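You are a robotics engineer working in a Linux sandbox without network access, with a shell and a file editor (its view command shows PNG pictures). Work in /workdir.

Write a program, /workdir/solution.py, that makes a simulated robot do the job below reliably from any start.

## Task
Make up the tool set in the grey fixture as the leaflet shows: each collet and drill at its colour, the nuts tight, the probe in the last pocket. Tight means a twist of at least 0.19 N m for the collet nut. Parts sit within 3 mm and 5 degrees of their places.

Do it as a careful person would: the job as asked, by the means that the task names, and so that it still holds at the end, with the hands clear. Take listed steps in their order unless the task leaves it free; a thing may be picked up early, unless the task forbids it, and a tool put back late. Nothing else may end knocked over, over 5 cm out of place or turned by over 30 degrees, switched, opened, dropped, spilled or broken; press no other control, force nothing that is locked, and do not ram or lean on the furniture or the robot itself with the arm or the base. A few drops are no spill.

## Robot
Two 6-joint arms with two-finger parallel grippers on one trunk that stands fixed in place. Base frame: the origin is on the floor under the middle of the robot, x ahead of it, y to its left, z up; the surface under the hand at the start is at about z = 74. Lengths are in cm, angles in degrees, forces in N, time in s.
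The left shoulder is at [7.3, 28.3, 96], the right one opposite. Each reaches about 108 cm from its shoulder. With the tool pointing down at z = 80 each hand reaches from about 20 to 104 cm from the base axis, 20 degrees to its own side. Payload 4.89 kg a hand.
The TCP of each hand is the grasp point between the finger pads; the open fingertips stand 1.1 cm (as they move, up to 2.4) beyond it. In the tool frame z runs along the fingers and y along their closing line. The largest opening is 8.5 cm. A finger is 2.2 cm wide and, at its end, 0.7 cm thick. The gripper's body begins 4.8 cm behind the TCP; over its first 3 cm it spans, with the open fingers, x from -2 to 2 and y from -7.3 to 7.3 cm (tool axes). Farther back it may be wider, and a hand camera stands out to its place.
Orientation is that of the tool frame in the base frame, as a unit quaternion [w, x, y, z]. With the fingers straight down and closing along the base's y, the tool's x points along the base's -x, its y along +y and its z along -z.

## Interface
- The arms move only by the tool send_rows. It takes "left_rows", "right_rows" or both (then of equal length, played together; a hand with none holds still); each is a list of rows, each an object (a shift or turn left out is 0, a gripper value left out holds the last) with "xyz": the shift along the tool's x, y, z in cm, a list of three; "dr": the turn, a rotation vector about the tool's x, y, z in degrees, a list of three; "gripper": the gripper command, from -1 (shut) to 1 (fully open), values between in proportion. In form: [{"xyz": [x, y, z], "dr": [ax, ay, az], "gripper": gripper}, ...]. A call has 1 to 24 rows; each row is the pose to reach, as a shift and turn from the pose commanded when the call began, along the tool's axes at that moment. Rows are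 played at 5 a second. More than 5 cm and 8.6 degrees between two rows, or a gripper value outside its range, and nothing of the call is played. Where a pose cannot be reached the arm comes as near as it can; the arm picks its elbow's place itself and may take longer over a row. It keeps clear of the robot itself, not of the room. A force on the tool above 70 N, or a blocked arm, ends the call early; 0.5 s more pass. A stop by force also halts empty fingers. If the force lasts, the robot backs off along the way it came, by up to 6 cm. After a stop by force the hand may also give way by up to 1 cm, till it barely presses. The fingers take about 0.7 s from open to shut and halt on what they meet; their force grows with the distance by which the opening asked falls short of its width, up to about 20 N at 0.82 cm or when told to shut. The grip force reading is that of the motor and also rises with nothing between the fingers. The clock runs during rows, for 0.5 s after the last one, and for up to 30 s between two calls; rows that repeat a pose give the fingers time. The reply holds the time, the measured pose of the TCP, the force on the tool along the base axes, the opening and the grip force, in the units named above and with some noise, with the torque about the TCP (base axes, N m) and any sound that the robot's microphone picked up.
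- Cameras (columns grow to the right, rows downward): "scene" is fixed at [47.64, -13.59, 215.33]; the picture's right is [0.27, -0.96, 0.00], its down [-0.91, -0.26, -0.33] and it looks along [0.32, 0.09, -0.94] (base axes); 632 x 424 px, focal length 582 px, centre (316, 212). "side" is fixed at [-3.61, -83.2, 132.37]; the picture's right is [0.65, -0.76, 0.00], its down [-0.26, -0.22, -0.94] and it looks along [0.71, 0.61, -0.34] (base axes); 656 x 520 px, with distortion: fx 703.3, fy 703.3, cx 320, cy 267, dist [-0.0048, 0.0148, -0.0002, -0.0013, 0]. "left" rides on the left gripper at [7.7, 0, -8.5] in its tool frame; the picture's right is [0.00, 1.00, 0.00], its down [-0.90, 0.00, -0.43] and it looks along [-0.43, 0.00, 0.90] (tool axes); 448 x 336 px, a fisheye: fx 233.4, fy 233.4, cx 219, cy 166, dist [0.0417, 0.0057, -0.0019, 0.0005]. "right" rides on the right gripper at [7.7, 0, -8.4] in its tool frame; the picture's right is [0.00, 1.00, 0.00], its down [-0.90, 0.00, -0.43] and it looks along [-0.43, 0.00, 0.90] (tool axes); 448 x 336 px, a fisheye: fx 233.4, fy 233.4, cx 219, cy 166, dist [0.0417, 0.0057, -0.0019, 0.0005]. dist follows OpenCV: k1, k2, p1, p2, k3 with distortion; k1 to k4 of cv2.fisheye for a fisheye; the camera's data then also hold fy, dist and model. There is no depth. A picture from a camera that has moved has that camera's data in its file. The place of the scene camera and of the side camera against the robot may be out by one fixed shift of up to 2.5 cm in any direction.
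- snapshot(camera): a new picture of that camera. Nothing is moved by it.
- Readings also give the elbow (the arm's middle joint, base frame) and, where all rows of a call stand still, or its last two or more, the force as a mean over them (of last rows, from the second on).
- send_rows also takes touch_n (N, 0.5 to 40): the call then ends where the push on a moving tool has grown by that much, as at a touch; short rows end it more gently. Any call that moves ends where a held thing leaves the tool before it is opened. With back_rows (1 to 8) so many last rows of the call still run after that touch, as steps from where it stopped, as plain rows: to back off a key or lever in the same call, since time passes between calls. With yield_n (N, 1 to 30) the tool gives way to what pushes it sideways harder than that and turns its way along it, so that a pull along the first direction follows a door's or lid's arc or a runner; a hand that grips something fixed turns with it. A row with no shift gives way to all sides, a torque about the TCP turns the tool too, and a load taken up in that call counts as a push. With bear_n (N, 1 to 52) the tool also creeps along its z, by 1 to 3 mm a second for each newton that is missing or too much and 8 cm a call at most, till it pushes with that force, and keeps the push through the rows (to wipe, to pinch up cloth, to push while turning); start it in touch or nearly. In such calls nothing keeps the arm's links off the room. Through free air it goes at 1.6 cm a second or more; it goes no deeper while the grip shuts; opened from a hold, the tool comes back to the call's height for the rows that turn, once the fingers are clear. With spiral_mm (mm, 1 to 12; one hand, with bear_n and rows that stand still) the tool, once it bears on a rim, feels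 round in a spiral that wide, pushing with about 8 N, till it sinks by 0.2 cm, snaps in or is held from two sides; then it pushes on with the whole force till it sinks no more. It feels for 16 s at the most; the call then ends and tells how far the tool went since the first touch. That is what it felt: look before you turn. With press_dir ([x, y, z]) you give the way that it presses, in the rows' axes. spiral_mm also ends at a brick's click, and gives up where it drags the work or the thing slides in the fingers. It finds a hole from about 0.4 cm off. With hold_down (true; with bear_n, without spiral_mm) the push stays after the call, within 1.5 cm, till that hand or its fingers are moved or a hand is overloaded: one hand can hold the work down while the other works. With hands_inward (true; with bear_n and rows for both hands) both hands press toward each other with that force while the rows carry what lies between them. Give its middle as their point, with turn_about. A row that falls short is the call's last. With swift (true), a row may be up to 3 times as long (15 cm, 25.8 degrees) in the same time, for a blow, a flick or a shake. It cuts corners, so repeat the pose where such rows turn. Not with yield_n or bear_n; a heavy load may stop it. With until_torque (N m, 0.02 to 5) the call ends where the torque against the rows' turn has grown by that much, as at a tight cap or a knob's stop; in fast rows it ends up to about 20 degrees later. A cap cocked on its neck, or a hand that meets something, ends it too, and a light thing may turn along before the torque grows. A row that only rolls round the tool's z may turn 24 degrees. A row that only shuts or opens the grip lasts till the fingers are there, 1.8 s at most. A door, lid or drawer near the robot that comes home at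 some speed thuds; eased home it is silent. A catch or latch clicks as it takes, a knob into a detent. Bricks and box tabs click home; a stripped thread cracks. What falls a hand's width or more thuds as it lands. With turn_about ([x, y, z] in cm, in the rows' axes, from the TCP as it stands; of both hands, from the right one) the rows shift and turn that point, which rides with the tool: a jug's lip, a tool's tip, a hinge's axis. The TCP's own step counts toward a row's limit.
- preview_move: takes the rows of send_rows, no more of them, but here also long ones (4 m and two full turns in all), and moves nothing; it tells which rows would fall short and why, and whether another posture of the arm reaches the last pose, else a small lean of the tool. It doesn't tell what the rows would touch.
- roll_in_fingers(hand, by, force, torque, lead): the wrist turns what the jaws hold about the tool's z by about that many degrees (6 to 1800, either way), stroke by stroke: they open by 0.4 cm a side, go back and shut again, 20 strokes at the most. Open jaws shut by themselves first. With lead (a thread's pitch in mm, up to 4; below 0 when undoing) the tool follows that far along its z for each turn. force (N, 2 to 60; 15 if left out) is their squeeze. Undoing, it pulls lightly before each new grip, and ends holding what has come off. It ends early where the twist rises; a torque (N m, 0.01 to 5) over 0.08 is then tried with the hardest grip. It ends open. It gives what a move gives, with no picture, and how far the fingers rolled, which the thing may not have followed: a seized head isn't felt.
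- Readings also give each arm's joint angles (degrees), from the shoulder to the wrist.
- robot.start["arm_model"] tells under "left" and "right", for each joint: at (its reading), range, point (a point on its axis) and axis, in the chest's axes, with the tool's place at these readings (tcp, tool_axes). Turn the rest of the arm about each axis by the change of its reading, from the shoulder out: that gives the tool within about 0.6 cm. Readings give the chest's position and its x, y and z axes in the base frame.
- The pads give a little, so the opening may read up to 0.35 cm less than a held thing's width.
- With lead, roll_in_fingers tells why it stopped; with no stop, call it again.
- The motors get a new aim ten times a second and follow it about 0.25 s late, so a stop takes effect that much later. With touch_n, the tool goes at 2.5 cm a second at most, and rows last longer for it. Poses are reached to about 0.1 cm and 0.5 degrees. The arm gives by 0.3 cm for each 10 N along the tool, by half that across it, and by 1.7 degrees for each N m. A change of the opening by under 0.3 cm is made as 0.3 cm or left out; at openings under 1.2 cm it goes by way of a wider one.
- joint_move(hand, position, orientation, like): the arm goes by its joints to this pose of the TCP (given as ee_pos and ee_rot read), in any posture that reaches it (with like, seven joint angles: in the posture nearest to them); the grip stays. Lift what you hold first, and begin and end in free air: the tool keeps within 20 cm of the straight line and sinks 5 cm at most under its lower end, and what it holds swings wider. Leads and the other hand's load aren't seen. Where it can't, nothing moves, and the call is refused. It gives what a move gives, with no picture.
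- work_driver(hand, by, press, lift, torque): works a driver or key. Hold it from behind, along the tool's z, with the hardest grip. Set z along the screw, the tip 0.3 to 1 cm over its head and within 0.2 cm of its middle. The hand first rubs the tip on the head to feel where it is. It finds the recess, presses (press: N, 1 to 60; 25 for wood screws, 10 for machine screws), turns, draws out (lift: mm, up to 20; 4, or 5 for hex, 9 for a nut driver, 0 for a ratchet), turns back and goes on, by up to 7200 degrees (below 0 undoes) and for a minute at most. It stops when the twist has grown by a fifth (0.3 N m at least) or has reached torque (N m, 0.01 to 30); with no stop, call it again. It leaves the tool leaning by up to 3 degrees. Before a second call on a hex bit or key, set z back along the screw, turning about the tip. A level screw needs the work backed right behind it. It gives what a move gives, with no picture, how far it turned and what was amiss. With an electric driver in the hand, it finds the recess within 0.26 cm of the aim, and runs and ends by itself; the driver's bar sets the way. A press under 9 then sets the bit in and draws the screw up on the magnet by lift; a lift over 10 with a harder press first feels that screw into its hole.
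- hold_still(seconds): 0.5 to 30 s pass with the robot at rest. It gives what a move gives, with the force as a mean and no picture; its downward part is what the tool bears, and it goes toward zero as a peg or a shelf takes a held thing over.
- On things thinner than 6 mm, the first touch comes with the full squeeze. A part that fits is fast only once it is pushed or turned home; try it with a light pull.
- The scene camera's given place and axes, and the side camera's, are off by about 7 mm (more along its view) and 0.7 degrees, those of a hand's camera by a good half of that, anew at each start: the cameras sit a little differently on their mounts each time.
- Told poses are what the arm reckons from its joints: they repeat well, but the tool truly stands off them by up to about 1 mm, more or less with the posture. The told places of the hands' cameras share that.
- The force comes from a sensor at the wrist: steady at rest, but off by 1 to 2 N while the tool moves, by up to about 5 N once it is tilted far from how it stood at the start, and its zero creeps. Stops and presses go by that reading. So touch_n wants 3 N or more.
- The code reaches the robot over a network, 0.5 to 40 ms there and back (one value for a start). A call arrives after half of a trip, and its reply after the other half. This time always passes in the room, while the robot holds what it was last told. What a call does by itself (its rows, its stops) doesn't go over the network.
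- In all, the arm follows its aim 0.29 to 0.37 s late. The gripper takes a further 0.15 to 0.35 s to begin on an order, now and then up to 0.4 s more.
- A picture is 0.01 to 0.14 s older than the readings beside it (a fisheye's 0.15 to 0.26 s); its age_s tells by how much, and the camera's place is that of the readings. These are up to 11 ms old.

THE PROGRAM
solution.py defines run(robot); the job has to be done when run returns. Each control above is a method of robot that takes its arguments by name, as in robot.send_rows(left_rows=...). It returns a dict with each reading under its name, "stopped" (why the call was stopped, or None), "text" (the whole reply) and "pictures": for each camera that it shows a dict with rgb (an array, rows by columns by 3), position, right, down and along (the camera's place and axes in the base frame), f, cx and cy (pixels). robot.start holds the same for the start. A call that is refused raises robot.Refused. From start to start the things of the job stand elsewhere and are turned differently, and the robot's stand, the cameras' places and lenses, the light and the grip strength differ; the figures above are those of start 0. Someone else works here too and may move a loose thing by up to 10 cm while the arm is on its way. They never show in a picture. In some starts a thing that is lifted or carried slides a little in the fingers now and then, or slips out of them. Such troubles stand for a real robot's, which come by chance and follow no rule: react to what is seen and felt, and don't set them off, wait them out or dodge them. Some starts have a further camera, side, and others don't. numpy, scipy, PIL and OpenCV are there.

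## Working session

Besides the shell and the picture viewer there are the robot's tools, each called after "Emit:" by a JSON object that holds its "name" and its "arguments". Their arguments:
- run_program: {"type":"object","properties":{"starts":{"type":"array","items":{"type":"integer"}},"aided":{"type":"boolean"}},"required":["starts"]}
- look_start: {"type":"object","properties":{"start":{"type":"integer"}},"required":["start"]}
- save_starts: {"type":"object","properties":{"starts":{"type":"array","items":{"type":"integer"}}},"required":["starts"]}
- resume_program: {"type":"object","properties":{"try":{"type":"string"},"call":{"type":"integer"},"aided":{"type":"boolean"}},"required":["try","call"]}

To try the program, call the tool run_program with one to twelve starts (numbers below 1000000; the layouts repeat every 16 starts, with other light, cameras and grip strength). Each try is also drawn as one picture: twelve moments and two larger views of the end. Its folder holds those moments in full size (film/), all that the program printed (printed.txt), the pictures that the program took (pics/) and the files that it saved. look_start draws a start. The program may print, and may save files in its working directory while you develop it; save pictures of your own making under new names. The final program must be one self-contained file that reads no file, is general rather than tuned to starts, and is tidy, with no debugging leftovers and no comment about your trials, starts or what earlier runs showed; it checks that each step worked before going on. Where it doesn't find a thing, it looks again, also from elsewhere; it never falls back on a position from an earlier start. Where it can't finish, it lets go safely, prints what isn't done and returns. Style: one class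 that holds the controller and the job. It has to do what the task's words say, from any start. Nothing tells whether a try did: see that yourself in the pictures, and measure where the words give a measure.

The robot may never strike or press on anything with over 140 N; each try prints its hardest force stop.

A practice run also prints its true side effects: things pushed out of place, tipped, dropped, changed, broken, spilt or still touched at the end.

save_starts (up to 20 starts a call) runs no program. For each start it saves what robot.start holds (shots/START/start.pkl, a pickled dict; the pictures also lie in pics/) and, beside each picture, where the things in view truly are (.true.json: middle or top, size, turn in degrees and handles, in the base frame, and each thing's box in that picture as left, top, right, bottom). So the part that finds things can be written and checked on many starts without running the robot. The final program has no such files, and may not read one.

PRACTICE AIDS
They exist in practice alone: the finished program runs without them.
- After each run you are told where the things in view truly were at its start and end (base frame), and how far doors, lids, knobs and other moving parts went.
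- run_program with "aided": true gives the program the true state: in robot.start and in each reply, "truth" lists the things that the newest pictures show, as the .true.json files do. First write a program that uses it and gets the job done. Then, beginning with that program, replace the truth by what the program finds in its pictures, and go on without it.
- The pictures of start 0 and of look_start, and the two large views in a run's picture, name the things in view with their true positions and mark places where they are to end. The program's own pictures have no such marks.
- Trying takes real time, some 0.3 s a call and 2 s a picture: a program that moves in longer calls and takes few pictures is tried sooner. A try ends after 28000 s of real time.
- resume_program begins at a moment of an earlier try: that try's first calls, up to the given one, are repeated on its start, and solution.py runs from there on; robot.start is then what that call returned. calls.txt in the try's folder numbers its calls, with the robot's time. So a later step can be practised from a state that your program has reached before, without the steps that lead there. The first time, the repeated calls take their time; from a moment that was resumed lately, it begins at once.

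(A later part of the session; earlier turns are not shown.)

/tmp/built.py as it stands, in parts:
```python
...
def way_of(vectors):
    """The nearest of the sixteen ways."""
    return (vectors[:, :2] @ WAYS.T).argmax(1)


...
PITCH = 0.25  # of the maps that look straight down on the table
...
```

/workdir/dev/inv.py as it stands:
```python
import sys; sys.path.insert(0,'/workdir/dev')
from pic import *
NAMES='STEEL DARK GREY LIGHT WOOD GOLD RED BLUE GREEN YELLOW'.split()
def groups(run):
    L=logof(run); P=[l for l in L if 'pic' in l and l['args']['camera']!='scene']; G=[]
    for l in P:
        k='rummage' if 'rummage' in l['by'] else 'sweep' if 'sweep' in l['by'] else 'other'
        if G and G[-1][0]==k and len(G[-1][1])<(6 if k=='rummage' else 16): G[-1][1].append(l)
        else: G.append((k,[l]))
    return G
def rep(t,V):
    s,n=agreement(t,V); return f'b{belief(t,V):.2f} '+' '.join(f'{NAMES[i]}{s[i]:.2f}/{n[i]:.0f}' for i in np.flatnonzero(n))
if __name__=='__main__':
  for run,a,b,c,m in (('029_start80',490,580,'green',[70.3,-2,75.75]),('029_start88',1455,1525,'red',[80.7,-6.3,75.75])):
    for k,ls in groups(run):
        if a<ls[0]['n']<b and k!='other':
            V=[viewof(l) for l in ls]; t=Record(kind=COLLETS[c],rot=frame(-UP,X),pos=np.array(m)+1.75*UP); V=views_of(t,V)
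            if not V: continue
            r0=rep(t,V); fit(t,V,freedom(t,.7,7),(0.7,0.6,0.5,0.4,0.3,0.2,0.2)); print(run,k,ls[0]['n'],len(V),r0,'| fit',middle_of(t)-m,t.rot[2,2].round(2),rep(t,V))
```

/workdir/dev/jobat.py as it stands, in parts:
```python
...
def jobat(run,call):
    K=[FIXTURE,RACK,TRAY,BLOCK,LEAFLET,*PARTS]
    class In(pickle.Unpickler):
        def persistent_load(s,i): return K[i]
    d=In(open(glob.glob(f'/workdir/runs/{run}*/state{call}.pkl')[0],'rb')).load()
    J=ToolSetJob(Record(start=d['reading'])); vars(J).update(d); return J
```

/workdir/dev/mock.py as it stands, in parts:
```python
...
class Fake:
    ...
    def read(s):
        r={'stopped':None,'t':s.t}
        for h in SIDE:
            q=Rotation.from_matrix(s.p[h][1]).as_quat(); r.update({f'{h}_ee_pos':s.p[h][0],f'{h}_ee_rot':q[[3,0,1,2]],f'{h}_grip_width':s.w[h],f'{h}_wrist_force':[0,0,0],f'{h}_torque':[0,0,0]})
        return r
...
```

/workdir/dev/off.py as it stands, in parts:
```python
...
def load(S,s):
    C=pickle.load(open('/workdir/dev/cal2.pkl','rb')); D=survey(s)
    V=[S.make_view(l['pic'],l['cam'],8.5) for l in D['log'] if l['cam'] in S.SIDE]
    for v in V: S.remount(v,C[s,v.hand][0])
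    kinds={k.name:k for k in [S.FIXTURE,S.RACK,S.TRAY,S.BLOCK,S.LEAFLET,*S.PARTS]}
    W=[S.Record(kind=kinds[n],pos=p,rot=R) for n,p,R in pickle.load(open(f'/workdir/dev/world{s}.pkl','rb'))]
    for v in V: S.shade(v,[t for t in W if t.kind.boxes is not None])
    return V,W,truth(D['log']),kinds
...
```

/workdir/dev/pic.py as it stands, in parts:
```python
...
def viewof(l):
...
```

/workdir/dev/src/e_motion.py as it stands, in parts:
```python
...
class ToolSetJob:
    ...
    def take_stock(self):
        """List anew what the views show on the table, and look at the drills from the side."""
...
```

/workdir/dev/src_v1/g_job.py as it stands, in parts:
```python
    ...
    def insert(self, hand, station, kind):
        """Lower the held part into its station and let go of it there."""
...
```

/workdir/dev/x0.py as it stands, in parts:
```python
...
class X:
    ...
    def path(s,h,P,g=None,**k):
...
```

View /workdir/runs/037_start113/film.png

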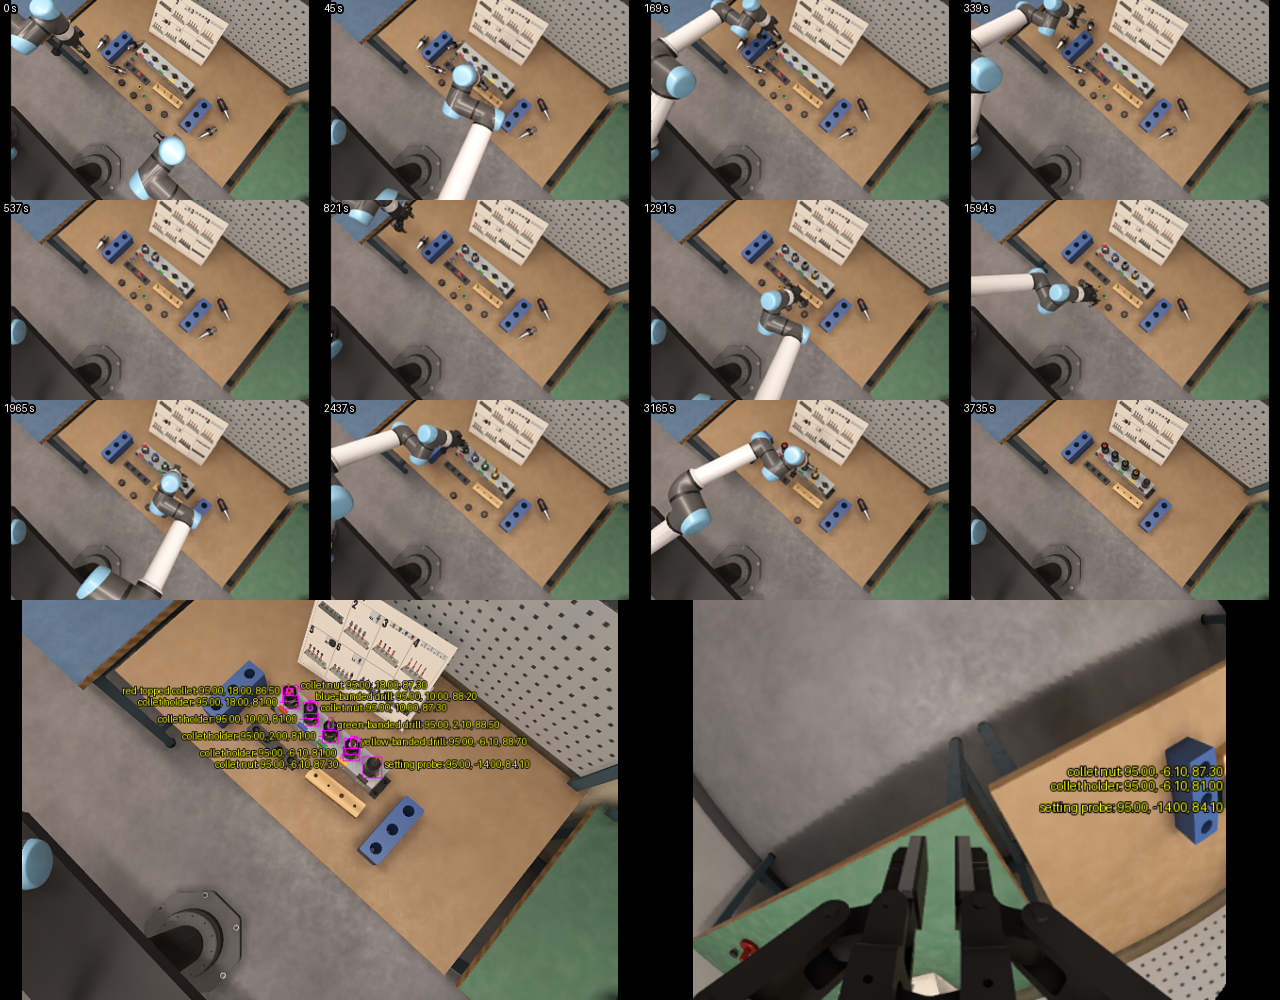

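```bash
cd /workdir/dev/src; cat d_pics.py d2_detect.py
```

```text
# --------------------------------------------------------------------------------- pictures

TABLE_COLOUR = np.array([0.66, 0.52, 0.38], np.float32)
SPREAD_OF_MOUNT = np.array([0.4, 0.4, 0.8, 0.5, 0.5, 0.5])


def lens_curve(view, angle):
    """How far from the picture's centre, in focal lengths, a ray at that angle lands."""
    if view.dist is None:
        return np.tan(np.minimum(angle, 1.5))
    return angle * np.polyval([*view.dist[::-1], 1], angle * angle)


def project(view, points):
    local = (points - view.pos) @ view.rot
    aside = norm(local[..., :2]) + 1e-9
    scale = view.focal * lens_curve(view, np.minimum(np.arctan2(aside, local[..., 2]), 1.5)) / aside
    return view.centre + local[..., :2] * scale[..., None]


def likeness(view, material, pixels):
    """How much the view shows the material at the pixels; zero outside the picture."""
    flat = pixels.reshape(-1, 2).astype(np.float32)
    sheet = np.resize(flat, (len(flat) // 256 + 1, 256, 2))
    values = cv2.remap(view.maps[material], sheet, None, cv2.INTER_LINEAR, borderValue=100).ravel()
    return values[:len(flat)].reshape(pixels.shape[:-1]) / np.float32(100) - 1


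def material_maps(colour):
    """For each material, how much each pixel looks like it: about 1 where it does, 0 or less where not."""
    red, green, blue = np.moveaxis(colour, -1, 0)
    most = colour.max(-1)
    scale = most + 0.1
    grey = (blue - red) / scale / 0.36 + 1.0
    return [grey,
            (0.62 - most) / 0.45,
            1.4 * grey - 0.3,
            (colour.min(-1) - 0.38) / 0.25,
            np.minimum(green - 0.52, red - blue - 0.17) / 0.18,
            (np.minimum(red, green) - blue) / scale / 0.3 - 0.6,
            (red - green) / scale / 0.45 - 0.4,
            grey - 0.93,
            (green - np.maximum(red, blue)) / scale / 0.3,
            (np.minimum(red, green) - blue) / scale / 0.45 - 0.4,
            2 - norm(unit(colour) - unit(TABLE_COLOUR)) / 0.05 - np.maximum(0.3 - most, 0) / 0.05]


def make_view(picture, hand, opening):
    """A picture with its camera, its colours balanced on the table's, and the fingers blanked out."""
    axes = np.stack([picture["right"], picture["down"], picture["along"]], 1)
    told = (np.array(picture["position"], float), Rotation.from_matrix(axes).as_matrix())
    view = Record(hand=hand, told=told, pos=told[0], rot=told[1], focal=picture["f"],
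                  centre=np.array([picture["cx"], picture["cy"]], float),
                  dist=np.array(picture["dist"]) if picture.get("model") == "fisheye" else None)
    colour = cv2.GaussianBlur(np.asarray(picture["rgb"], np.float32) / 255, (0, 0), 0.6)
    view.free = np.zeros(colour.shape[:2], np.uint8)
    view.free[3:-3, 3:-3] = 1
    if hand:
        lens = Record(**{**vars(view), "pos": LENS, "rot": LENS_AXES})
        spheres = hand_spheres(round(opening, 1))
        spheres = spheres[spheres[:, 2] > -9]
        sizes = view.focal * (spheres[:, 3] + 0.4) / norm(spheres[:, :3] - LENS)
        for pixel, size in zip(project(lens, spheres[:, :3]), sizes):
            cv2.circle(view.free, tuple(int(c) for c in pixel), int(size) + 2, 0, -1)
    view.depth = view.free * np.float32(1e3)
    red, green, blue = np.moveaxis(colour, -1, 0) + 0.01
    tan = (view.free > 0) & (red > 1.08 * green) & (green > 1.12 * blue) & (red < 2.8 * blue) & (red > 0.2)
    table = TABLE_COLOUR
    if tan.sum() > 500:
        table = np.median(colour[tan & (green >= np.percentile(green[tan], 30))], axis=0)
    colour *= TABLE_COLOUR / table
    view.maps = [np.clip(100 * layer + 100.5, 0, 250).astype(np.uint8) for layer in material_maps(colour)]
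    view.tones = np.clip(200 * np.sqrt(colour), 0, 255).astype(np.uint8)
    return view


def remount(view, mount):
    """Put the view's camera where the correction of its mount says."""
    view.pos, view.rot = view.told[0] + view.told[1] @ mount[:3], view.told[1] @ turn(mount[3:])


def shade(view, blocks):
    """Note for each pixel how far it sees before one of the blocks is in the way."""
    rows, columns = view.free.shape
    pixels = np.dstack(np.meshgrid(np.arange(0.5, columns, 2), np.arange(0.5, rows, 2))) - view.centre
    angles = np.linspace(0, 1.5, 200)
    angle = np.interp(norm(pixels) / view.focal, lens_curve(view, angles), angles)[..., None]
    rays = np.dstack([np.sin(angle) * unit(pixels), np.cos(angle)]) @ view.rot.T
    depth = np.full(rays.shape[:2], 1e3, np.float32)
    for block in blocks:
        middle, half = block.kind.boxes[0]
        eye, ways = (view.pos - block.pos) @ block.rot - middle, rays @ block.rot + 1e-9
        slabs = np.abs((half - 0.1) / ways)
        enter, leave = (-eye / ways - slabs).max(-1), (-eye / ways + slabs).min(-1)
        depth = np.where((enter < leave) & (enter > 0), np.minimum(depth, enter + 0.4), depth)
    view.depth = cv2.resize(depth.astype(np.float32), (columns, rows), interpolation=cv2.INTER_NEAREST) * view.free


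def in_sight(view, points, pixels):
    rows, columns = view.depth.shape
    column, row = np.moveaxis(np.clip(pixels + 0.5, 0, [columns - 1, rows - 1]).astype(int), -1, 0)
    return view.depth[row, column] > norm(points - view.pos)


def pictured(view, point, tangent, inward):
    """Outline points in a view: their pixels, the pixels per cm and the ways along and into the outline."""
    pixel = project(view, point)
    slope = np.stack([project(view, point + 0.01 * axis) - pixel for axis in np.eye(3)], -1) / 0.01
    along = apply(slope, tangent)
    across = unit(along[:, ::-1] * [1, -1])
    return pixel, slope, along, across * np.where(dot(across, apply(slope, inward)) < 0, -1, 1)[:, None]


def edge_profiles(thing, view, offsets):
    """Samples across the thing's outline in a view, at offsets in pixels that count inward."""
    point, tangent, inward, material = contour(thing, view.pos)
    pixel, slope, along, across = pictured(view, point, tangent, inward)
    keep = in_sight(view, point, pixel) & (norm(along) > 0.25 * norm(slope).mean(-1))
    point, material, pull = point[keep], material[keep], np.einsum("nij,ni->nj", slope[keep], across[keep])
    pixels = pixel[keep, None] + offsets[:, None] * across[keep, None]
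    values = np.zeros(pixels.shape[:2])
    for index in np.unique(material):
        values[material == index] = likeness(view, index, pixels[material == index])
    return point, pull, material, values


def find_edges(thing, view, reach):
    """Where the picture shows the thing's outline: points, pixels per cm, offsets in pixels and weights."""
    reach = max(1.5, reach * view.focal / norm(middle_of(thing) - view.pos))
    offsets = np.arange(-int(2 * reach) - 3, int(2 * reach) + 4) / 2
    point, pull, material, values = edge_profiles(thing, view, offsets)
    steps, offsets = values[:, 4:] - values[:, :-4], offsets[2:-2]
    best = (steps * (1 - 0.4 * (offsets / offsets[-1]) ** 2)).argmax(1)
    height = steps[np.arange(len(best)), best]
    peak = np.maximum(steps - height[:, None] / 2, 0) * (np.abs(offsets - offsets[best, None]) < 2.1)
    weight = np.clip(height / 0.3 - 0.2, 0, 1) * (best > 0) * (best < len(offsets) - 1)
    return point, pull, material, dot(peak, offsets) / (peak.sum(1) + 1e-9), weight, reach


def fit(thing, views, modes, reaches, mount=None):
    """Move the thing till its outline lies on the pictures' edges.

    Each row of modes is a shift and a turn about its middle that it may well have made. A mount that
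    is given is fitted along with it. The edges are sought within each of the reaches in turn.
    """
    modes, count = np.asarray(modes, float), len(modes)
    first_middle, first_rot = middle_of(thing), thing.rot
    state = np.r_[np.zeros(count + BARE), [] if mount is None else mount / SPREAD_OF_MOUNT]
    for reach in reaches:
        rows = []
        for view in views:
            point, pull, material, offset, weight, pixels = find_edges(thing, view, reach)
            bleed = 0.6 * np.eye(BARE)[material]  # each material's edges show a little in or out
            offset = offset - bleed @ state[count:count + BARE]
            effect = np.c_[np.c_[pull, np.radians(np.cross(point - middle_of(thing), pull))] @ modes.T, bleed]
            weight = weight * np.where(material == STEEL, 0.3, 1) * min(1, 30 / (weight.sum() + 1))
            if mount is not None:
                own = np.c_[pull @ view.rot, np.radians(np.cross(point - view.pos, pull)) @ view.rot]
                effect = np.c_[effect, -own * SPREAD_OF_MOUNT]
            rows.append(np.c_[effect, offset, weight, np.full(len(offset), pixels / 3)])
        rows = np.concatenate(rows)
        effect, (offset, weight, scale) = rows[:, :-3], rows[:, -3:].T
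        step = np.zeros(len(state))
        for slack in (3, 2, 1, 1):
            trust = weight / (1 + ((offset - effect @ step) / (slack * scale)) ** 2) / (2 * scale) ** 2
            trusted = effect.T * trust
            step = np.linalg.solve(trusted @ effect + np.eye(len(state)), trusted @ offset - state)
        state = state + step
        motion = state[:count] @ modes
        thing.rot = turn(motion[3:]) @ first_rot
        thing.pos = first_middle + motion[:3] - thing.rot @ thing.kind.middle
        if mount is not None:
            mount[:] = state[-6:] * SPREAD_OF_MOUNT
            for view in views:
                remount(view, mount)


def agreement(thing, views):
    """For each material of the thing, how well the views show its outline (0 to 1), and from how many points."""
    sums, counts = np.zeros((2, BARE))
    for view in views:
        _, _, material, values = edge_profiles(thing, view, np.array([-2.2, -1.2, 1.2, 2.2]))
        inside, outside = values[:, 2:].mean(1), values[:, :2].mean(1)
        np.add.at(sums, material, np.clip((inside - outside) / 0.35, -0.5, 1) * np.clip(inside / 0.4, 0, 1))
        np.add.at(counts, material, 1)
    return sums / np.maximum(counts, 1), counts


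WAYS = heading(np.arange(16) * 22.5)[:, :2]


def way_of(vectors):
    """The nearest of the sixteen ways."""
    return (vectors[:, :2] @ WAYS.T).argmax(1)


def either_side(image, step):
    """An image as it is a step ahead of each pixel, and a step behind."""
    return [cv2.warpAffine(image, np.c_[np.eye(2), side * step], image.shape[1::-1], borderMode=cv2.BORDER_REPLICATE)
            for side in (-1, 1)]


def rim_maps(view, material, blur):
    """For each inward way, how much each pixel looks like the material's rim. Any edge will do for bare metal."""
    if material == PLAIN:
        sides = [either_side(view.tones / np.float32(200), 1.3 * way) for way in WAYS]
        maps = np.array([np.minimum(norm(inside - outside) / 0.07, 1) for inside, outside in sides])
        maps = np.maximum(maps - 0.7 * np.roll(maps, 4, 0), 0)
    else:
        sides = [either_side(view.maps[material] / np.float32(100) - 1, 1.3 * way) for way in WAYS]
        maps = [np.clip((inside - outside) / 0.35, 0, 1) * np.clip(inside / 0.4, 0, 1) for inside, outside in sides]
    return np.array([np.pad(cv2.GaussianBlur(layer, (0, 0), blur), 1) for layer in maps])


def moved_in_hand(held, view, pad, hinge):
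    """The pose to which a held part has slid or swung about the pads' hinge, or None if the view shows it unmoved."""
    ways = np.array([held.rot[:, 2], np.cross(held.rot[:, 2], hinge), hinge])
    count, maps = len(contour(held, view.pos, True)[0]), lru_cache(lambda *key: rim_maps(view, *key))
    odds = [0.008, 0.03, 0, 0.0007 if held.kind.length > 11 else 0.005]

    def posed(move):
        swing = turn(move[3] * hinge)
        return Record(kind=held.kind, pos=pad + swing @ (held.pos - pad) + move[:3] @ ways, rot=swing @ held.rot)

    def best_near(move, blur, steps, counts):
        *spans, angles = (step * np.arange(-n, n + 1) for step, n in zip(steps, counts))
        options, shifts = [], np.stack(grid(*spans), 1)
        for angle in angles:
            point, tangent, inward, material = contour(posed(move + [0, 0, 0, angle]), view.pos, True)
            way = way_of(pictured(view, point, tangent, inward)[3])
            material = np.where(np.isin(material, METALS), PLAIN, material)
            pixels = project(view, point + (shifts @ ways)[:, None])
            column, row = np.clip(pixels + 1.5, 0, np.add(view.free.shape[::-1], 1)).astype(int).T
            shown = np.zeros(row.shape)
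            for index in np.unique(material):
                chosen = material == index
                shown[chosen] = maps(index, blur)[way[chosen, None], row[chosen], column[chosen]]
            moves = move + np.c_[shifts, np.full(len(shifts), angle)]
            scores = norm(np.cross(tangent, unit(point - view.pos))) @ (shown - 0.15) / count - np.abs(moves) @ odds
            options.append((scores.max(), moves[scores.argmax()]))
        return max(options, key=lambda option: option[0])

    closely = 0.7, (0.04, 0.07, 0.07, 0.7), (5, 4, 2, 4)
    score, move = best_near(best_near(np.zeros(4), 1.5, (0.15, 0.2, 0.1, 2.0), (16, 5, 0, 30))[1], *closely)
    return posed(move * [1, 1, 0, 1]) if score > best_near(np.zeros(4), *closely)[0] + 0.05 else None


PITCH = 0.25  # of the maps that look straight down on the table
SURE = 0.4  # the belief from which a sighting counts
LEANS = [np.sin(np.radians(lean)) * way + np.cos(np.radians(lean)) * UP
         for lean, count in ((25, 6), (55, 10), (90, 12), (125, 8)) for way in heading(np.arange(count) * 360 / count)]


def edge_maps(level):
    """For each of sixteen inward ways, how much a level map shows an outline at or next to each place."""
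    maps = []
    for way in WAYS:
        inside, outside = either_side(level, way[::-1] * 0.35 / PITCH)
        edge = np.clip((inside - outside) / 0.35 - 0.1, 0, 1) * np.clip(inside / 0.4, 0, 1)
        edge = (255 * edge).astype(np.uint8)
        maps.append(np.pad(edge // 2 + cv2.dilate(edge, np.ones((3, 3))) // 2, 100))
    return maps


def rest_poses(kind):
    """The ways in which a kind may rest on the table with its middle over the origin, in groups that look alike."""
    if kind.boxes is not None:
        angles = np.arange(-90.0, 90, 4) if kind.radius < 15 else np.arange(-30.0, 31, 2)
        groups = [(yaw(angles), kind.length)]
    else:
        ways = heading(np.arange(0, 360, 7.5 if kind.length > 5 else 22.5))
        groups = [(frame(ways, UP), kind.radius)]
        if kind.family in ("holder", "collet", "nut"):
            leaning = [UP, *(UP + 0.17 * ways[::6])] if kind is HOLDER else [UP]
            groups += [(frame(leaning, X), kind.length / 2), (frame([-UP], X), kind.length / 2)]
    return [[Record(kind=kind, rot=rot, pos=(TABLE + height) * UP - rot @ kind.middle) for rot in rots]
            for rots, height in groups]


def any_poses(kind):
    """The ways in which a fallen part may lean or lie on other things, in groups by their lean."""
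    groups, step = [], 12 if kind.length > 5 else 30
    for lean in np.arange(0, 181, 18 if kind.length > 5 else 30):
        ways = heading(np.linspace(0, 360, int(360 / step * np.sin(np.radians(lean))) + 1, endpoint=False))
        rots = frame(np.sin(np.radians(lean)) * ways + np.cos(np.radians(lean)) * UP, np.cross(UP, ways))
        lowest = ((kind.skin - kind.middle) @ rots[0, 2]).min()
        groups.append([Record(kind=kind, rot=rot, pos=(TABLE + height - lowest) * UP - rot @ kind.middle)
                       for rot in rots for height in np.arange(0, 11, 0.75)])
    return groups


class Overview:
    """The views laid flat between two corners on the table, to guess where things are."""

    def __init__(self, views, low, high):
        self.views, self.near, self.corner = views, [], np.array([low[0], low[1], 0])
        self.shape = tuple((np.subtract(high, low)[:2] / PITCH).astype(int))
        self.edges = {}
        self.bare = (self.level(TABLE, BARE) > 0.5).astype(np.uint8)
        open_ground = cv2.findNonZero(cv2.dilate(cv2.erode(self.bare, np.ones((13, 13))), np.ones((9, 9))))
        self.table = 1
        if open_ground is not None:
            self.table = cv2.fillConvexPoly(np.zeros(self.shape), cv2.convexHull(open_ground), 1)

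    def level(self, height, material):
        """How much the views show the material on a level plane."""
        points = np.float32(np.dstack([*np.indices(self.shape) * PITCH, np.full(self.shape, height)]) + self.corner)
        total, seen = np.zeros((2, *self.shape), np.float32)
        for view in self.views:
            pixels, reach = project(view, points), norm(points - view.pos)
            weight = in_sight(view, points, pixels) * ((view.pos[2] - height) / reach * 30 / reach) ** 2
            total += weight * np.clip(likeness(view, material, pixels), 0, 1)
            seen += weight
        return total / (seen + 0.01)

    def answer(self, rest):
        """For each place, how well the outline of a thing resting there would agree with the views."""
        point, _, inward, material = contour(rest, middle_of(rest) + 300 * UP)
        ways, cells, (rows, columns) = way_of(inward), np.round(point[:, :2] / PITCH).astype(int) + 100, self.shape
        shares = []
        for index in np.unique(material):
            chosen = np.flatnonzero((material == index) & (norm(inward[:, :2]) > 0.02))
            if len(chosen) > 3:
                height, total = round(np.median(point[chosen, 2]) * 2) / 2, np.zeros(self.shape, np.uint16)
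                if (height, index) not in self.edges:
                    self.edges[height, index] = edge_maps(self.level(height, index))
                for i in chosen[:250]:
                    total += self.edges[height, index][ways[i]][cells[i, 0]:, cells[i, 1]:][:rows, :columns]
                shares.append(total / np.float32(255 * len(chosen[:250])))
        return 0.7 * np.mean(shares, axis=0) + 0.3 * np.min(shares, axis=0) if shares else np.zeros(self.shape)

    def guesses(self, rests):
        """The places where a thing in one of the rest poses may be, the likeliest first."""
        best, answers = np.zeros(self.shape, int), np.zeros(self.shape)
        for index, rest in enumerate(rests):
            answer = self.answer(rest) * self.table
            best, answers = np.where(answer > answers, index, best), np.maximum(answer, answers)
        for _ in range(150):
            row, column = np.unravel_index(answers.argmax(), self.shape)
            if answers[row, column] < 0.1:
                return
            rest = rests[best[row, column]]
            yield Record(kind=rest.kind, rot=rest.rot, pos=rest.pos + self.corner + PITCH * np.array([row, column, 0]),
                         answer=answers[row, column])
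            answers[max(row - 6, 0):row + 7, max(column - 6, 0):column + 7] = 0


def freedom(thing, slide, lean):
    """The modes in which a resting thing may be off its supposed pose."""
    axis = thing.rot[:, 2]
    if thing.kind.boxes is not None:
        return [[*slide * X, 0, 0, 0], [*slide * Y, 0, 0, 0], [0, 0, 0, *lean * UP]]
    across = frame(axis, UP + 0.01 * X).T[:2]
    return [*np.c_[np.diag([slide, slide, 0.3 * slide]), np.zeros((3, 3))], *np.c_[np.zeros((2, 3)), lean * across]]


def views_of(thing, views, count=8):
    """The nearest of the views that show the thing."""
    points = thing.pos + np.outer([0.4, 1, 1.6] if thing.kind.boxes is None else [1], thing.rot @ thing.kind.middle)
    shown = [view for view in views
             if thing.kind.boxes is not None or in_sight(view, points, project(view, points)).any()]
    return sorted(shown, key=lambda view: norm(view.pos - middle_of(thing)))[:count]


def belief(thing, views):
    """How sure it is, from 0 to 1, that the views show the thing at its pose."""
    scores, counts = agreement(thing, views)
    if on_its_head(thing):
        return (scores[GREY] - 0.3) * min(1, counts[GREY] / 38)
    steel = np.interp(abs(thing.rot[2, 2]), [0.3, 0.9], [0.7, 0.1])  # steep steel mirrors the table
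    weights = np.minimum(counts, 25) * np.where(np.arange(len(counts)) == STEEL, steel, 1)
    paint = thing.kind.paint
    return min(dot(scores, weights) / max(weights.sum(), 1), 1.3 * scores[paint]) * min(1, counts[paint] / 8)


def clashes(thing, other, slack=0.15):
    """Whether the two cannot both be where they are said to be. Upright parts may stand in a block's holes."""
    if thing.kind.boxes is not None:
        return other.kind.boxes is not None and distance_to(other, thing.pos + 0.5 * UP) < 0
    if thing.rot[2, 2] > 0.97 and thing.kind.family in getattr(other.kind, "holds", ()):
        return False
    core = 0.7 * skin_of(thing) + 0.3 * middle_of(thing)
    if other.kind is FIXTURE:  # a part may lie between the keys of a pocket
        core[np.abs((core - other.pos) @ other.rot[:, 0]) < 1.5] += 0.9 * UP
    apart = norm(middle_of(thing) - middle_of(other))
    together = other.kind.boxes is None and apart < min(thing.kind.radius, other.kind.radius)
    return together or distance_to(other, core).min() < -slack


def rests_on(thing, others):
    """Whether the thing touches the table or one of the others.

    A short part has to be borne under its middle. One that leans has to touch two, unless a hole may hold its foot.
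    """
    def touching(points):
        return int(points[:, 2].min() < TABLE + 0.8) + sum(distance_to(other, points).min() < 0.8 for other in others)

    skin = skin_of(thing)
    short = thing.kind.boxes is None and thing.kind.length < 4
    if 0.35 < abs(thing.rot[2, 2]) < 0.9 and (short or thing.rot[2, 2] < 0):
        return touching(skin) > 1
    return touching(np.array([[*middle_of(thing)[:2], skin[:, 2].min()]]) if short else skin) > 0


def mark_of(part):
    """The middle of a part's painted zone."""
    walls = part.kind.walls
    return part.pos + np.median(walls[walls[:, 4] == part.kind.paint, 0]) * part.rot[:, 2]


def swung(part, axis):
    """A part turned about its painted zone till its axis points that way."""
    mark = mark_of(part)
    return Record(kind=part.kind, rot=frame(axis, UP + 0.01 * X), pos=mark - norm(mark - part.pos) * axis)


def either_way(thing):
    """A lying part as it is and end for end."""
    lying = thing.kind.boxes is None and abs(thing.rot[2, 2]) < 0.5
    return [thing, swung(thing, thing.rot[:, 2] * [-1, -1, 1])] if lying else [thing]


def tried(things, overview, slack):
    """Those of the guessed things that are in view, fitted, each with its belief."""
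    reaches = [reach for reach in (1.4, 1, 0.7, 0.6, 0.5, 0.4, 0.3, 0.2, 0.2) if reach <= slack]
    for thing in things:
        near = overview.near if overview.near and thing.rot[2, 2] > 0.9 else views_of(thing, overview.views)
        if near:
            fit(thing, near, freedom(thing, slack, 10 * slack), reaches)
            thing.belief = belief(thing, near)
            yield thing


def surest(fitted, known):
    """Those of the fitted things that are believed and go together with the known ones and with each other."""
    taken = []
    for thing in sorted(fitted, key=lambda thing: -thing.belief * (thing.kind.length * thing.kind.radius) ** 0.2):
        others = known + taken
        if (thing.belief > SURE and lacking(thing.kind, others) and rests_on(thing, others)
                and not any(clashes(thing, other) for other in others)):
            taken.append(thing)
    return taken


def search(kinds, overview, known, earlier, fallen=False):
    """The things of these kinds that the views show besides the known ones.

    The guesses come from the overview, the blocks' holes and where things were earlier. They are fitted
    in rounds, and a round skips those that the surest things so far explain. Fallen parts may lean in any
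    way, so the best guesses for those that aren't found are tried again in other leans.
    """
    poses = any_poses if fallen else rest_poses
    streams = [(kind, overview.guesses(rests)) for kind in kinds for rests in poses(kind)]
    for kind in kinds:
        places = [(block.pos + block.rot @ hole, np.eye(3)) for block in known
                  if kind.family in getattr(block.kind, "holds", ()) for hole in block.kind.holes]
        places = [(thing.pos, thing.rot) for thing in earlier if thing.kind is kind] + places
        streams.append((kind, iter([Record(kind=kind, pos=pos, rot=rot) for pos, rot in places])))
    fitted = []
    for _ in range(4):
        sure = known + [thing for thing in surest(fitted, known) if thing.belief > 0.62]
        for kind, stream in streams:
            free = (guess for guess in stream if not any(clashes(guess, other, 0.7) for other in sure))
            for guess in itertools.islice(free, lacking(kind, sure) + 3 if lacking(kind, sure) else 0):
                fitted += tried(either_way(guess), overview, 0.7)
    found = known + surest(fitted, known)
    for kind in (kind for kind in kinds if fallen and lacking(kind, found)):
        hints = [thing for thing in fitted
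                 if thing.kind is kind and not any(clashes(thing, other, 0.7) for other in found)]
        for _ in range(6):
            if hint := max(hints, key=lambda thing: thing.belief, default=None):
                fitted += tried((swung(hint, axis) for axis in LEANS), overview, 1.4)
                hints = [thing for thing in hints if norm(mark_of(thing) - mark_of(hint)) > 0.8]
    return surest(fitted, known)


def find_leaflet(overview):
    """The leaflet, which leans back from its lower edge, or None."""
    found = []
    for foot in itertools.islice(overview.guesses(rest_poses(LEAFLET_FOOT)[0]), 4):
        leaflet = Record(kind=LEAFLET, pos=foot.pos - 3 * foot.rot[:, 0], rot=foot.rot @ turn([0, 28.6, 0]))
        fit(leaflet, overview.views, freedom(leaflet, 1, 3), (3, 2, 1.5, 1, 0.5, 0.3))
        found.append((belief(leaflet, overview.views), len(found), leaflet))
    return max(found)[2] if found and max(found)[0] > 0.6 else None
```

```bash
cd /workdir/dev; cat off.py; cat rumm.py; ls
```

```text
import sys,pickle,glob,numpy as np,cv2,time,types,os
sys.path.insert(0,'/workdir')
np.set_printoptions(linewidth=220,suppress=True,precision=2)
def build(parts):
    src=''.join(open(f'/workdir/dev/src/{p}').read() for p in parts)
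    open('/tmp/built.py','w').write(src)
    m=types.ModuleType('S'); exec(compile(src,'/tmp/built.py','exec'),m.__dict__); return m
def survey(s):
    return pickle.load(open(glob.glob(f'/workdir/runs/01[123]_start{16+s}/log.pkl')[0],'rb'))
def truth(log):
    T={}
    for l in log:
        for t in l.get('truth') or []: T[t['name'],tuple(t['centre'])]=t
    return list(T.values())
COL={0:(255,255,255),1:(0,255,255),2:(255,255,0),3:(255,0,255),4:(0,0,255),5:(255,128,0),6:(0,255,0),7:(255,255,0),8:(255,0,0),9:(0,0,255)}
def overlay(S,v,things,s=2,free=False):
    im=np.ascontiguousarray(np.clip(v.colour*255,0,255).astype('u1'))
    if free: im[v.free==0]=im[v.free==0]//2+np.array([60,0,0],'u1')
    im=cv2.resize(im,None,fx=s,fy=s,interpolation=cv2.INTER_CUBIC)
    for t in things:
        P,_,_,m=S.contour(t,v.pos); px=S.project(v,P); ok=S.in_sight(v,P,px)
        for p,k in zip(px[ok],m[ok]): cv2.circle(im,tuple(np.round((p+.5)*s-.5).astype(int).tolist()),1 if s>=2 else 0,COL[int(k)],-1)
    return im
def sheet(ims,nc,name='v/a.png'):
    ims=list(ims)
    while len(ims)%nc: ims.append(ims[0]*0)
    cv2.imwrite('/workdir/'+name,np.vstack([np.hstack(ims[k:k+nc]) for k in range(0,len(ims),nc)])[...,::-1])
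def short(n): return n.replace('collet holder','holder').replace('setting ','').replace('collet nut','nut').replace('-topped','').replace('-banded','')
def crops(S,t,views,n=8,size=200,edges=True):
    out=[]
    for v in S.views_of(t,views,n):
        c=S.project(v,S.middle_of(t)); r=max(14,v.focal*(t.kind.length/2+1.2)/S.norm(S.middle_of(t)-v.pos)); k=size/2/r
        M=np.array([[k,0,size/2-k*c[0]],[0,k,size/2-k*c[1]]])
        im=cv2.warpAffine(np.clip(v.colour*255,0,255).astype('u1'),M,(size,size),flags=cv2.INTER_CUBIC)
        P,_,_,m=S.contour(t,v.pos); px=S.project(v,P); ok=S.in_sight(v,P,px)
        for p,q in zip(px[ok],m[ok]):
            x,y=np.round(M@[*p,1]).astype(int); 
            if edges and 0<=x<size-1 and 0<=y<size-1: im[y:y+2,x:x+2]=COL[int(q)]
        out.append(im)
    return out+[np.zeros((size,size,3),'u1')]*(n-len(out))
def load(S,s):
    C=pickle.load(open('/workdir/dev/cal2.pkl','rb')); D=survey(s)
    V=[S.make_view(l['pic'],l['cam'],8.5) for l in D['log'] if l['cam'] in S.SIDE]
    for v in V: S.remount(v,C[s,v.hand][0])
    kinds={k.name:k for k in [S.FIXTURE,S.RACK,S.TRAY,S.BLOCK,S.LEAFLET,*S.PARTS]}
    W=[S.Record(kind=kinds[n],pos=p,rot=R) for n,p,R in pickle.load(open(f'/workdir/dev/world{s}.pkl','rb'))]
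    for v in V: S.shade(v,[t for t in W if t.kind.boxes is not None])
    return V,W,truth(D['log']),kinds
ALL=['a_head.py','b_geom.py','c_kinds.py','d_pics.py','d2_detect.py','d3_grips.py','e_motion.py','f_plan.py','g_job.py']
def world(S,s):
    kinds={k.name:k for k in [S.FIXTURE,S.RACK,S.TRAY,S.BLOCK,S.LEAFLET,*S.PARTS]}
    W=[S.Record(kind=kinds[n],pos=p,rot=R@S.yaw(90.*(n in('tray','drill block')))) for n,p,R in pickle.load(open(f'/workdir/dev/world{s}.pkl','rb')) if 'drill' not in n or 'block' in n]
    for t in truth(survey(s)['log']):
        if 'drill' in t['name']: W.append(S.Record(kind=kinds[short(t['name'])],pos=np.array([*t['centre'][:2],74.6]),rot=np.eye(3)))
    class R: start={f'{h}_ee_{k}':v for h in S.SIDE for k,v in (('pos',[52,68*S.SIDE[h],110]),('rot',[0,0,1,0]))}
    J=S.ToolSetJob(R); J.things=W; J.fixture=W[0]
    return J
def plan_view(S,things,c,half=13,px=260,extra=None):
    k=px/(2*half); r,q=np.indices((px,px)); P=np.dstack([c[0]+half-r/k,c[1]+half-q/k,np.zeros((px,px))])
    im=np.full((px,px,3),235,'u1')
    for z in (74.5,75.2,76.2,77,79,81):
        P[...,2]=z
        for t in things:
            m=S.distance_to(t,P)<0; g=int(200-(z-74)*14)
            im[m]=(g,g,255) if t.kind is S.RACK else (g,g,g) if t.kind.boxes is not None else (255,g-40,g-60) if t.kind is S.PROBE else (g-40,180,g-40)
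    if extra is not None:
        for x,y,z,rad in extra:
            if z<83: cv2.circle(im,(int((c[1]+half-y)*k),int((c[0]+half-x)*k)),max(1,int(rad*k)),(0,0,0),1)
    im[:2]=0; im[:,:2]=0
    return im
import sys; sys.path.insert(0,'/workdir/dev')
from inv import *
def replay(run,n,kinds=None,site=None):
    k,ls=[g for g in groups(run) if g[1][0]['n']<=n<=g[1][-1]['n']+1][0]; V=[viewof(l) for l in ls]; W=V[0].things
    site=np.array([t[1] for t in ls[0]['things'] if t[0]=='unseen space'][-1]); O=Overview(V,site-15,site+15); O.table=1
    kinds=kinds or [k for k in PARTS if sum(t.kind is k for t in W)<k.count]
    return V,W,O,kinds,site
if __name__=='__main__':
  for a in sys.argv[1:]:
    run,n=a.split(':'); V,W,O,kinds,site=replay(run,int(n)); t0=time.time()
    print(a,site,[k.name for k in kinds])
    for t in search(kinds,O,W,[],True):
        N=views_of(t,V); print('   ',t.kind.name,middle_of(t),t.rot[:,2],len(N),rep(t,N),[round(float(belief(t,[v])),2) for v in N],f'{time.time()-t0:.0f}s')
band.py
blue.py
cal.pkl
cal.py
cal2.pkl
cam.py
com.py
crop.py
dg.sh
drl.py
ed.py
evaldet.py
fp.py
gchk.py
hard.py
hit.py
inh2.py
inh3.py
inh4.sh
inh5.py
inhand.py
inv.py
jobat.py
last.py
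loads.pkl
loadset.py
loadview.py
mk.sh
mka.sh
mks.sh
mock.py
mockclear.py
mockdrop.py
mockstuck.py
off.py
par.sh
pic.py
prof.py
rd.py
res.py
rum.py
rumm.py
sheet.py
slips.py
src
src_v1
src_v10
src_v11
src_v2
src_v3
src_v4
src_v5
src_v6
src_v7_before
src_v8
src_v9
t105.py
t43.py
t44.py
t74.py
t74b.py
t80.py
t88.py
t88b.py
t88c.py
t96.py
t96b.py
t97.py
tip.py
weak.py
world0.pkl
world1.pkl
world10.pkl
world11.pkl
world12.pkl
world13.pkl
world14.pkl
world15.pkl
world2.pkl
world3.pkl
world4.pkl
world5.pkl
world6.pkl
world7.pkl
world8.pkl
world9.pkl
x0.py
```

```bash
cd /workdir/dev; cat > mem.py <<'E'
import sys,resource; sys.path.insert(0,'/workdir/dev')
from pic import *
rss=lambda: resource.getrusage(0).ru_maxrss//1000
L=pickle.load(open('/tmp/sv.pkl','rb')); print('base',rss())
V=[viewof(l) for l in L]
for v in V: del v.colour
print('views',rss())
from jobat import jobat
J=jobat('037_start117',int(sys.argv[1])); J.views=V; J.things=[J.fixture]; J.look_around=lambda *a:[]
t=time.process_time(); J.take_stock(); print('stock',rss(),round(time.process_time()-t,1))
print(round(float(sum(np.abs(t.pos).sum()+np.abs(t.rot).sum() for t in J.things)),6),len(J.things))
E
python3 - <<'E'
import pickle
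L=pickle.load(open('/workdir/runs/037_start117/log.pkl','rb'))
P=[l for l in L if 'pic' in l and l['args']['camera']!='scene']
m=P[17]['mount']
for l in P[:16]: l['mount']=m; l['things']=[]
pickle.dump(P[:16],open('/tmp/sv.pkl','wb'))
E
n=$(ls ../runs/037_start117 | grep state | sed 's/state//; s/.pkl//' | sort -n | head -1); python3 mem.py $n
python3 - <<'E'
p='src/d2_detect.py'; s=open(p).read()
def rep(a,b):
    global s
    assert a in s, a; s=s.replace(a,b)
rep('maps.append(np.pad(edge // 2 + cv2.dilate(edge, np.ones((3, 3))) // 2, 100))','maps.append(edge // 2 + cv2.dilate(edge, np.ones((3, 3))) // 2)')
rep('way_of(inward), np.round(point[:, :2] / PITCH).astype(int) + 100, self.shape','way_of(inward), 100 - np.round(point[:, :2] / PITCH).astype(int), self.shape')
rep('height, total = round(np.median(point[chosen, 2]) * 2) / 2, np.zeros(self.shape, np.uint16)','height, total = round(np.median(point[chosen, 2]) * 2) / 2, np.zeros((rows + 200, columns + 200), "u2")')
rep('total += self.edges[height, index][ways[i]][cells[i, 0]:, cells[i, 1]:][:rows, :columns]','total[cells[i, 0]:, cells[i, 1]:][:rows, :columns] += self.edges[height, index][ways[i]]')
rep('shares.append(total / np.float32','shares.append(total[100:-100, 100:-100] / np.float32')
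open(p,'w').write(s)
E
python3 mem.py $n
```

```text
base 91
views 212
stock 391 47.1
3716.170787 21
base 91
views 213
stock 303 40.3
3716.170787 21
```

```bash
cd /workdir/dev; python3 - <<'E'
p='src/d2_detect.py'; s=open(p).read()
a='''                height, total = round(np.median(point[chosen, 2]) * 2) / 2, np.zeros((rows + 200, columns + 200), "u2")
'''
b='''                height = round(np.median(point[chosen, 2]) * 2) / 2
                total = np.zeros((rows + 200, columns + 200), np.uint16)
'''
assert a in s; open(p,'w').write(s.replace(a,b))
E
cp -r src src_v12; ./mk.sh; cd /workdir; awk 'length>120{print FILENAME": "FNR}' solution.py; grep -n "open(\|pickle\|truth\|print(" solution.py; python3 - <<'E'
import ast,re
s=open('/workdir/solution.py').read(); t=ast.parse(s)
names=[n.name for n in ast.walk(t) if isinstance(n,(ast.FunctionDef,ast.ClassDef))]+[x.id for n in t.body if isinstance(n,ast.Assign) for g in n.targets for x in ast.walk(g) if isinstance(x,ast.Name)]
print([n for n in names if len(re.findall(r'\b'+n+r'\b',s))<2])
E
grep -n "#" solution.py | grep -v "# ----" | cut -c1-150; cat dev/src/b_geom.py | head -150
```

```text
2065 /workdir/solution.py
2017:                print(f"Mishap: {trouble}.")
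2059:            print(f"Not done: the {kind.name} at the {station.name} pocket.")
2061:            print("Nothing is done: the fixture wasn't found.")
[]
22:STAND_OFF = 6.0  # from where the hand goes straight in to a grip
23:FAR = 3.0  # clearances beyond this are all alike
162:CELL, RIM = 0.05, 9.5  # the raster that holds the distance to a turned part, and its margin
313:        shown = np.where((material == STEEL) & (not whole), 0.8 * radius, radius)  # the rim of steel mirrors the table
323:        keep &= (material != LIGHT) | (whole or thing.rot[2, 2] > 0.9)  # steel shines white only where it faces up
491:            bleed = 0.6 * np.eye(BARE)[material]  # each material's edges show a little in or out
586:PITCH = 0.25  # of the maps that look straight down on the table
587:SURE = 0.4  # the belief from which a sighting counts
709:    steel = np.interp(abs(thing.rot[2, 2]), [0.3, 0.9], [0.7, 0.1])  # steep steel mirrors the table
722:    if other.kind is FIXTURE:  # a part may lie between the keys of a pocket
829:HOVER = 0.2  # how far a part is lifted to be dragged
830:BUDGE = 4.0  # how far a stand may be slid out of the way
831:SHARES = np.r_[0, 0.03, np.linspace(0.07, 1, 14)]  # where along a slide it is checked
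965:# Heights of a part's foot above the table: at its place, where it is let go, the highest at which it counts
966:# as being in its hole, and from where it is lowered.
969:SEATED = 0.18  # how far above its place a part may be felt
970:EASY = 0.6  # the score from which a grip has room to spare
971:ATTEMPTS = 8  # at one step
972:IMPASSES = 2  # among them
973:ROUNDS = 2  # through the steps
974:THREAD = 0.15  # pitch
975:TIGHT = 0.19  # the twist that a nut has to take
977:# Where to try for a hole, along and across the plane of the finger pads, the likeliest first.
981:# Views of the left half of the table, as (eye, target, heading of the picture's top) from the fixture.
1107:        weights, climb = [2, 2, 1.5, 0.6, 0.6, 0.3], 0.2 if self.load[hand] else 1.0  # a load has less far to fall
1865:        slack = 1.2 if part.kind.family == "drill" else 0.45  # a point may meet the fingers far up their slope

# ---------------------------------------------------------------------------------- geometry

def dot(a, b):
    return np.einsum("...i,...i->...", a, b)


def norm(v):
    return np.sqrt(dot(v, v))


def unit(v):
    return v / (norm(v)[..., None] + 1e-12)


def turn(vector):
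    """Rotation matrices for rotation vectors in degrees."""
    vector = np.asarray(vector, float)
    matrices = Rotation.from_rotvec(vector.reshape(-1, 3), degrees=True).as_matrix()
    return matrices.reshape(vector.shape + (3,))


def yaw(angle):
    return turn(np.multiply.outer(angle, UP))


def turn_between(a, b):
    """The rotation vectors, in the axes of a, that lead from the frames a to the frames b."""
    return Rotation.from_matrix(np.swapaxes(a, -1, -2) @ b).as_rotvec(degrees=True)


def frame(z, x):
    """Frames with the given z axes and their x axes as near to x as they can be."""
    z = unit(np.asarray(z, float))
    y = unit(np.cross(z, x))
    return np.stack(np.broadcast_arrays(np.cross(y, z), y, z), -1)


def heading(angle):
    angle = np.radians(angle)
    return np.stack([np.cos(angle), np.sin(angle), np.zeros_like(angle)], -1)


def apply(rot, v):
    return np.einsum("...ij,...j->...i", rot, v)


def without(things, others):
    return [thing for thing in things if not any(thing is other for other in others)]


def grid(*axes):
    """Every combination of the values, as one flat array for each axis."""
    return [a.ravel() for a in np.meshgrid(*axes, indexing="ij")]


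# ------------------------------------------------------------------------------------- arms

UPPER_ARM, FOREARM, WRIST_SIDE, WRIST_DROP, HAND_LENGTH = 42.5, 39.2, 13.35, 10.0, 24.2
JOINT_RANGE = np.array([[-100, -85, 12, -58, 28, -171], [100, 105, 150, 265, 152, 171]])


def shoulder(hand):
    return np.array([6.0, 42.0 * SIDE[hand], 96.0])


def arm_joints(hand, pos, rot):
    """The joint angles that put the tool at the poses, and whether they are within range."""
    mirror = np.array([1, SIDE[hand], 1])
    x, z = rot[..., 0] * mirror, rot[..., 2] * mirror
    wrist = (pos - shoulder(hand)) * mirror - HAND_LENGTH * z
    offset = np.arcsin(np.minimum(1, WRIST_SIDE / norm(wrist[..., :2])))
    swing = np.degrees(np.arctan2(wrist[..., 1], wrist[..., 0]) + offset)
    out, across = heading(swing), heading(swing + 90)
    drop = -unit(np.cross(across, z))
    far, high = dot(wrist - WRIST_DROP * drop, out), (wrist - WRIST_DROP * drop)[..., 2]
    bend = (far ** 2 + high ** 2 - UPPER_ARM ** 2 - FOREARM ** 2) / (2 * UPPER_ARM * FOREARM)
    elbow = np.arccos(np.clip(bend, -1, 1))
    lift = np.arctan2(far, high) - np.arctan2(FOREARM * np.sin(elbow), UPPER_ARM + FOREARM * np.cos(elbow))
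    nod = lift + elbow + np.pi / 2 - np.arctan2(dot(drop, out), drop[..., 2])
    nod = (nod + 1.33) % (2 * np.pi) - 1.33
    sway = np.arccos(np.clip(-dot(z, across), -1, 1))
    roll = np.arctan2(dot(np.cross(drop, x), z), -dot(drop, x))
    joints = np.degrees(np.stack([-np.radians(swing), lift, elbow, nod, sway, roll], -1))
    return joints, ((joints > JOINT_RANGE[0]) & (joints < JOINT_RANGE[1])).all(-1)


def arm_shape(hand, joints):
    """The tool's poses at the joint angles, and spheres that cover the forearm and the wrist."""
    mirror = np.array([1, SIDE[hand], 1])
    out, across = heading(-joints[..., 0]), heading(90 - joints[..., 0])
    _, lift, elbow, nod, sway, roll = np.moveaxis(np.radians(joints)[..., None], -2, 0)

    def leaning(angle):
        return np.sin(angle) * out + np.cos(angle) * UP

    fore, drop = leaning(lift + elbow), leaning(lift + elbow + np.pi / 2 - nod)
    first = UPPER_ARM * leaning(lift) + FOREARM * fore
    second = first - WRIST_SIDE * across
    wrist = second + WRIST_DROP * drop
    z = np.sin(sway) * np.cross(across, drop) - np.cos(sway) * across
    x = np.sin(roll) * np.cross(z, drop) - np.cos(roll) * drop
    centres = [first - 24 * fore, first - 16 * fore, first - 8 * fore, first, first + 2 * across,
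               (first + second) / 2, second, second - 2 * drop, (second + wrist) / 2, wrist, wrist - 2 * z]
    centres = np.stack(centres, -2) * mirror + shoulder(hand)
    return (wrist + HAND_LENGTH * z) * mirror + shoulder(hand), frame(z * mirror, x * mirror), centres


def finger_tip(opening):
    """How far the fingertips stand beyond the TCP."""
    return np.sqrt(5.75 ** 2 - (opening / 2 - 0.57) ** 2) - 3.3


@lru_cache(maxsize=None)
def hand_spheres(opening):
    """Rows of (x, y, z, radius) in the tool frame that cover the gripper and its camera."""
    pad, tip = opening / 2, finger_tip(opening)
    root, knuckle = tip - 4.45, (6.2, -6.4 - 2.3 * opening / OPEN)
    bars = [((pad + 0.38, tip - 0.38), (pad + 0.38, root + 0.7), (-0.72, 0, 0.72), 0.38, 6),
            ((pad, tip), (pad + 0.75, tip), (-1.1, 0, 1.1), 0.0, 2),
            ((pad + 0.85, tip - 1.1), (pad + 0.85, root), (-0.58, 0.58), 0.52, 5),
            ((pad + 1.5, root - 0.65), (pad + 2.5, root - 0.65), (-0.7, 0.7), 0.7, 2),
            ((pad + 2.5, root - 0.65), knuckle, (-0.5, 0.5), 0.9, 5),
            ((pad + 0.75, root), (1.3, -7.75), (-1.3, 1.3), 0.65, 5),
            ((5.0, knuckle[1] - 1), (2.2, -7.0), (0,), 2.0, 2)]
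    spheres = [(x, side * y, z, radius) for start, end, xs, radius, count in bars
               for y, z in np.linspace(start, end, count) for x in xs for side in (1, -1)]
    spheres += [(0, 0, -7.0, 2.0), (8.0, 0, -10.0, 2.6), (5.5, 0, -11.5, 2.0)]
    spheres += [(-4.4, y, z, 1.4) for y in (-0.8, 0.8) for z in (-9.7, -11.5, -13.3)]
    return np.array(spheres + [(0, 0, z, 4.2) for z in (-11.5, -14.5, -17.5, -20.5)])
```

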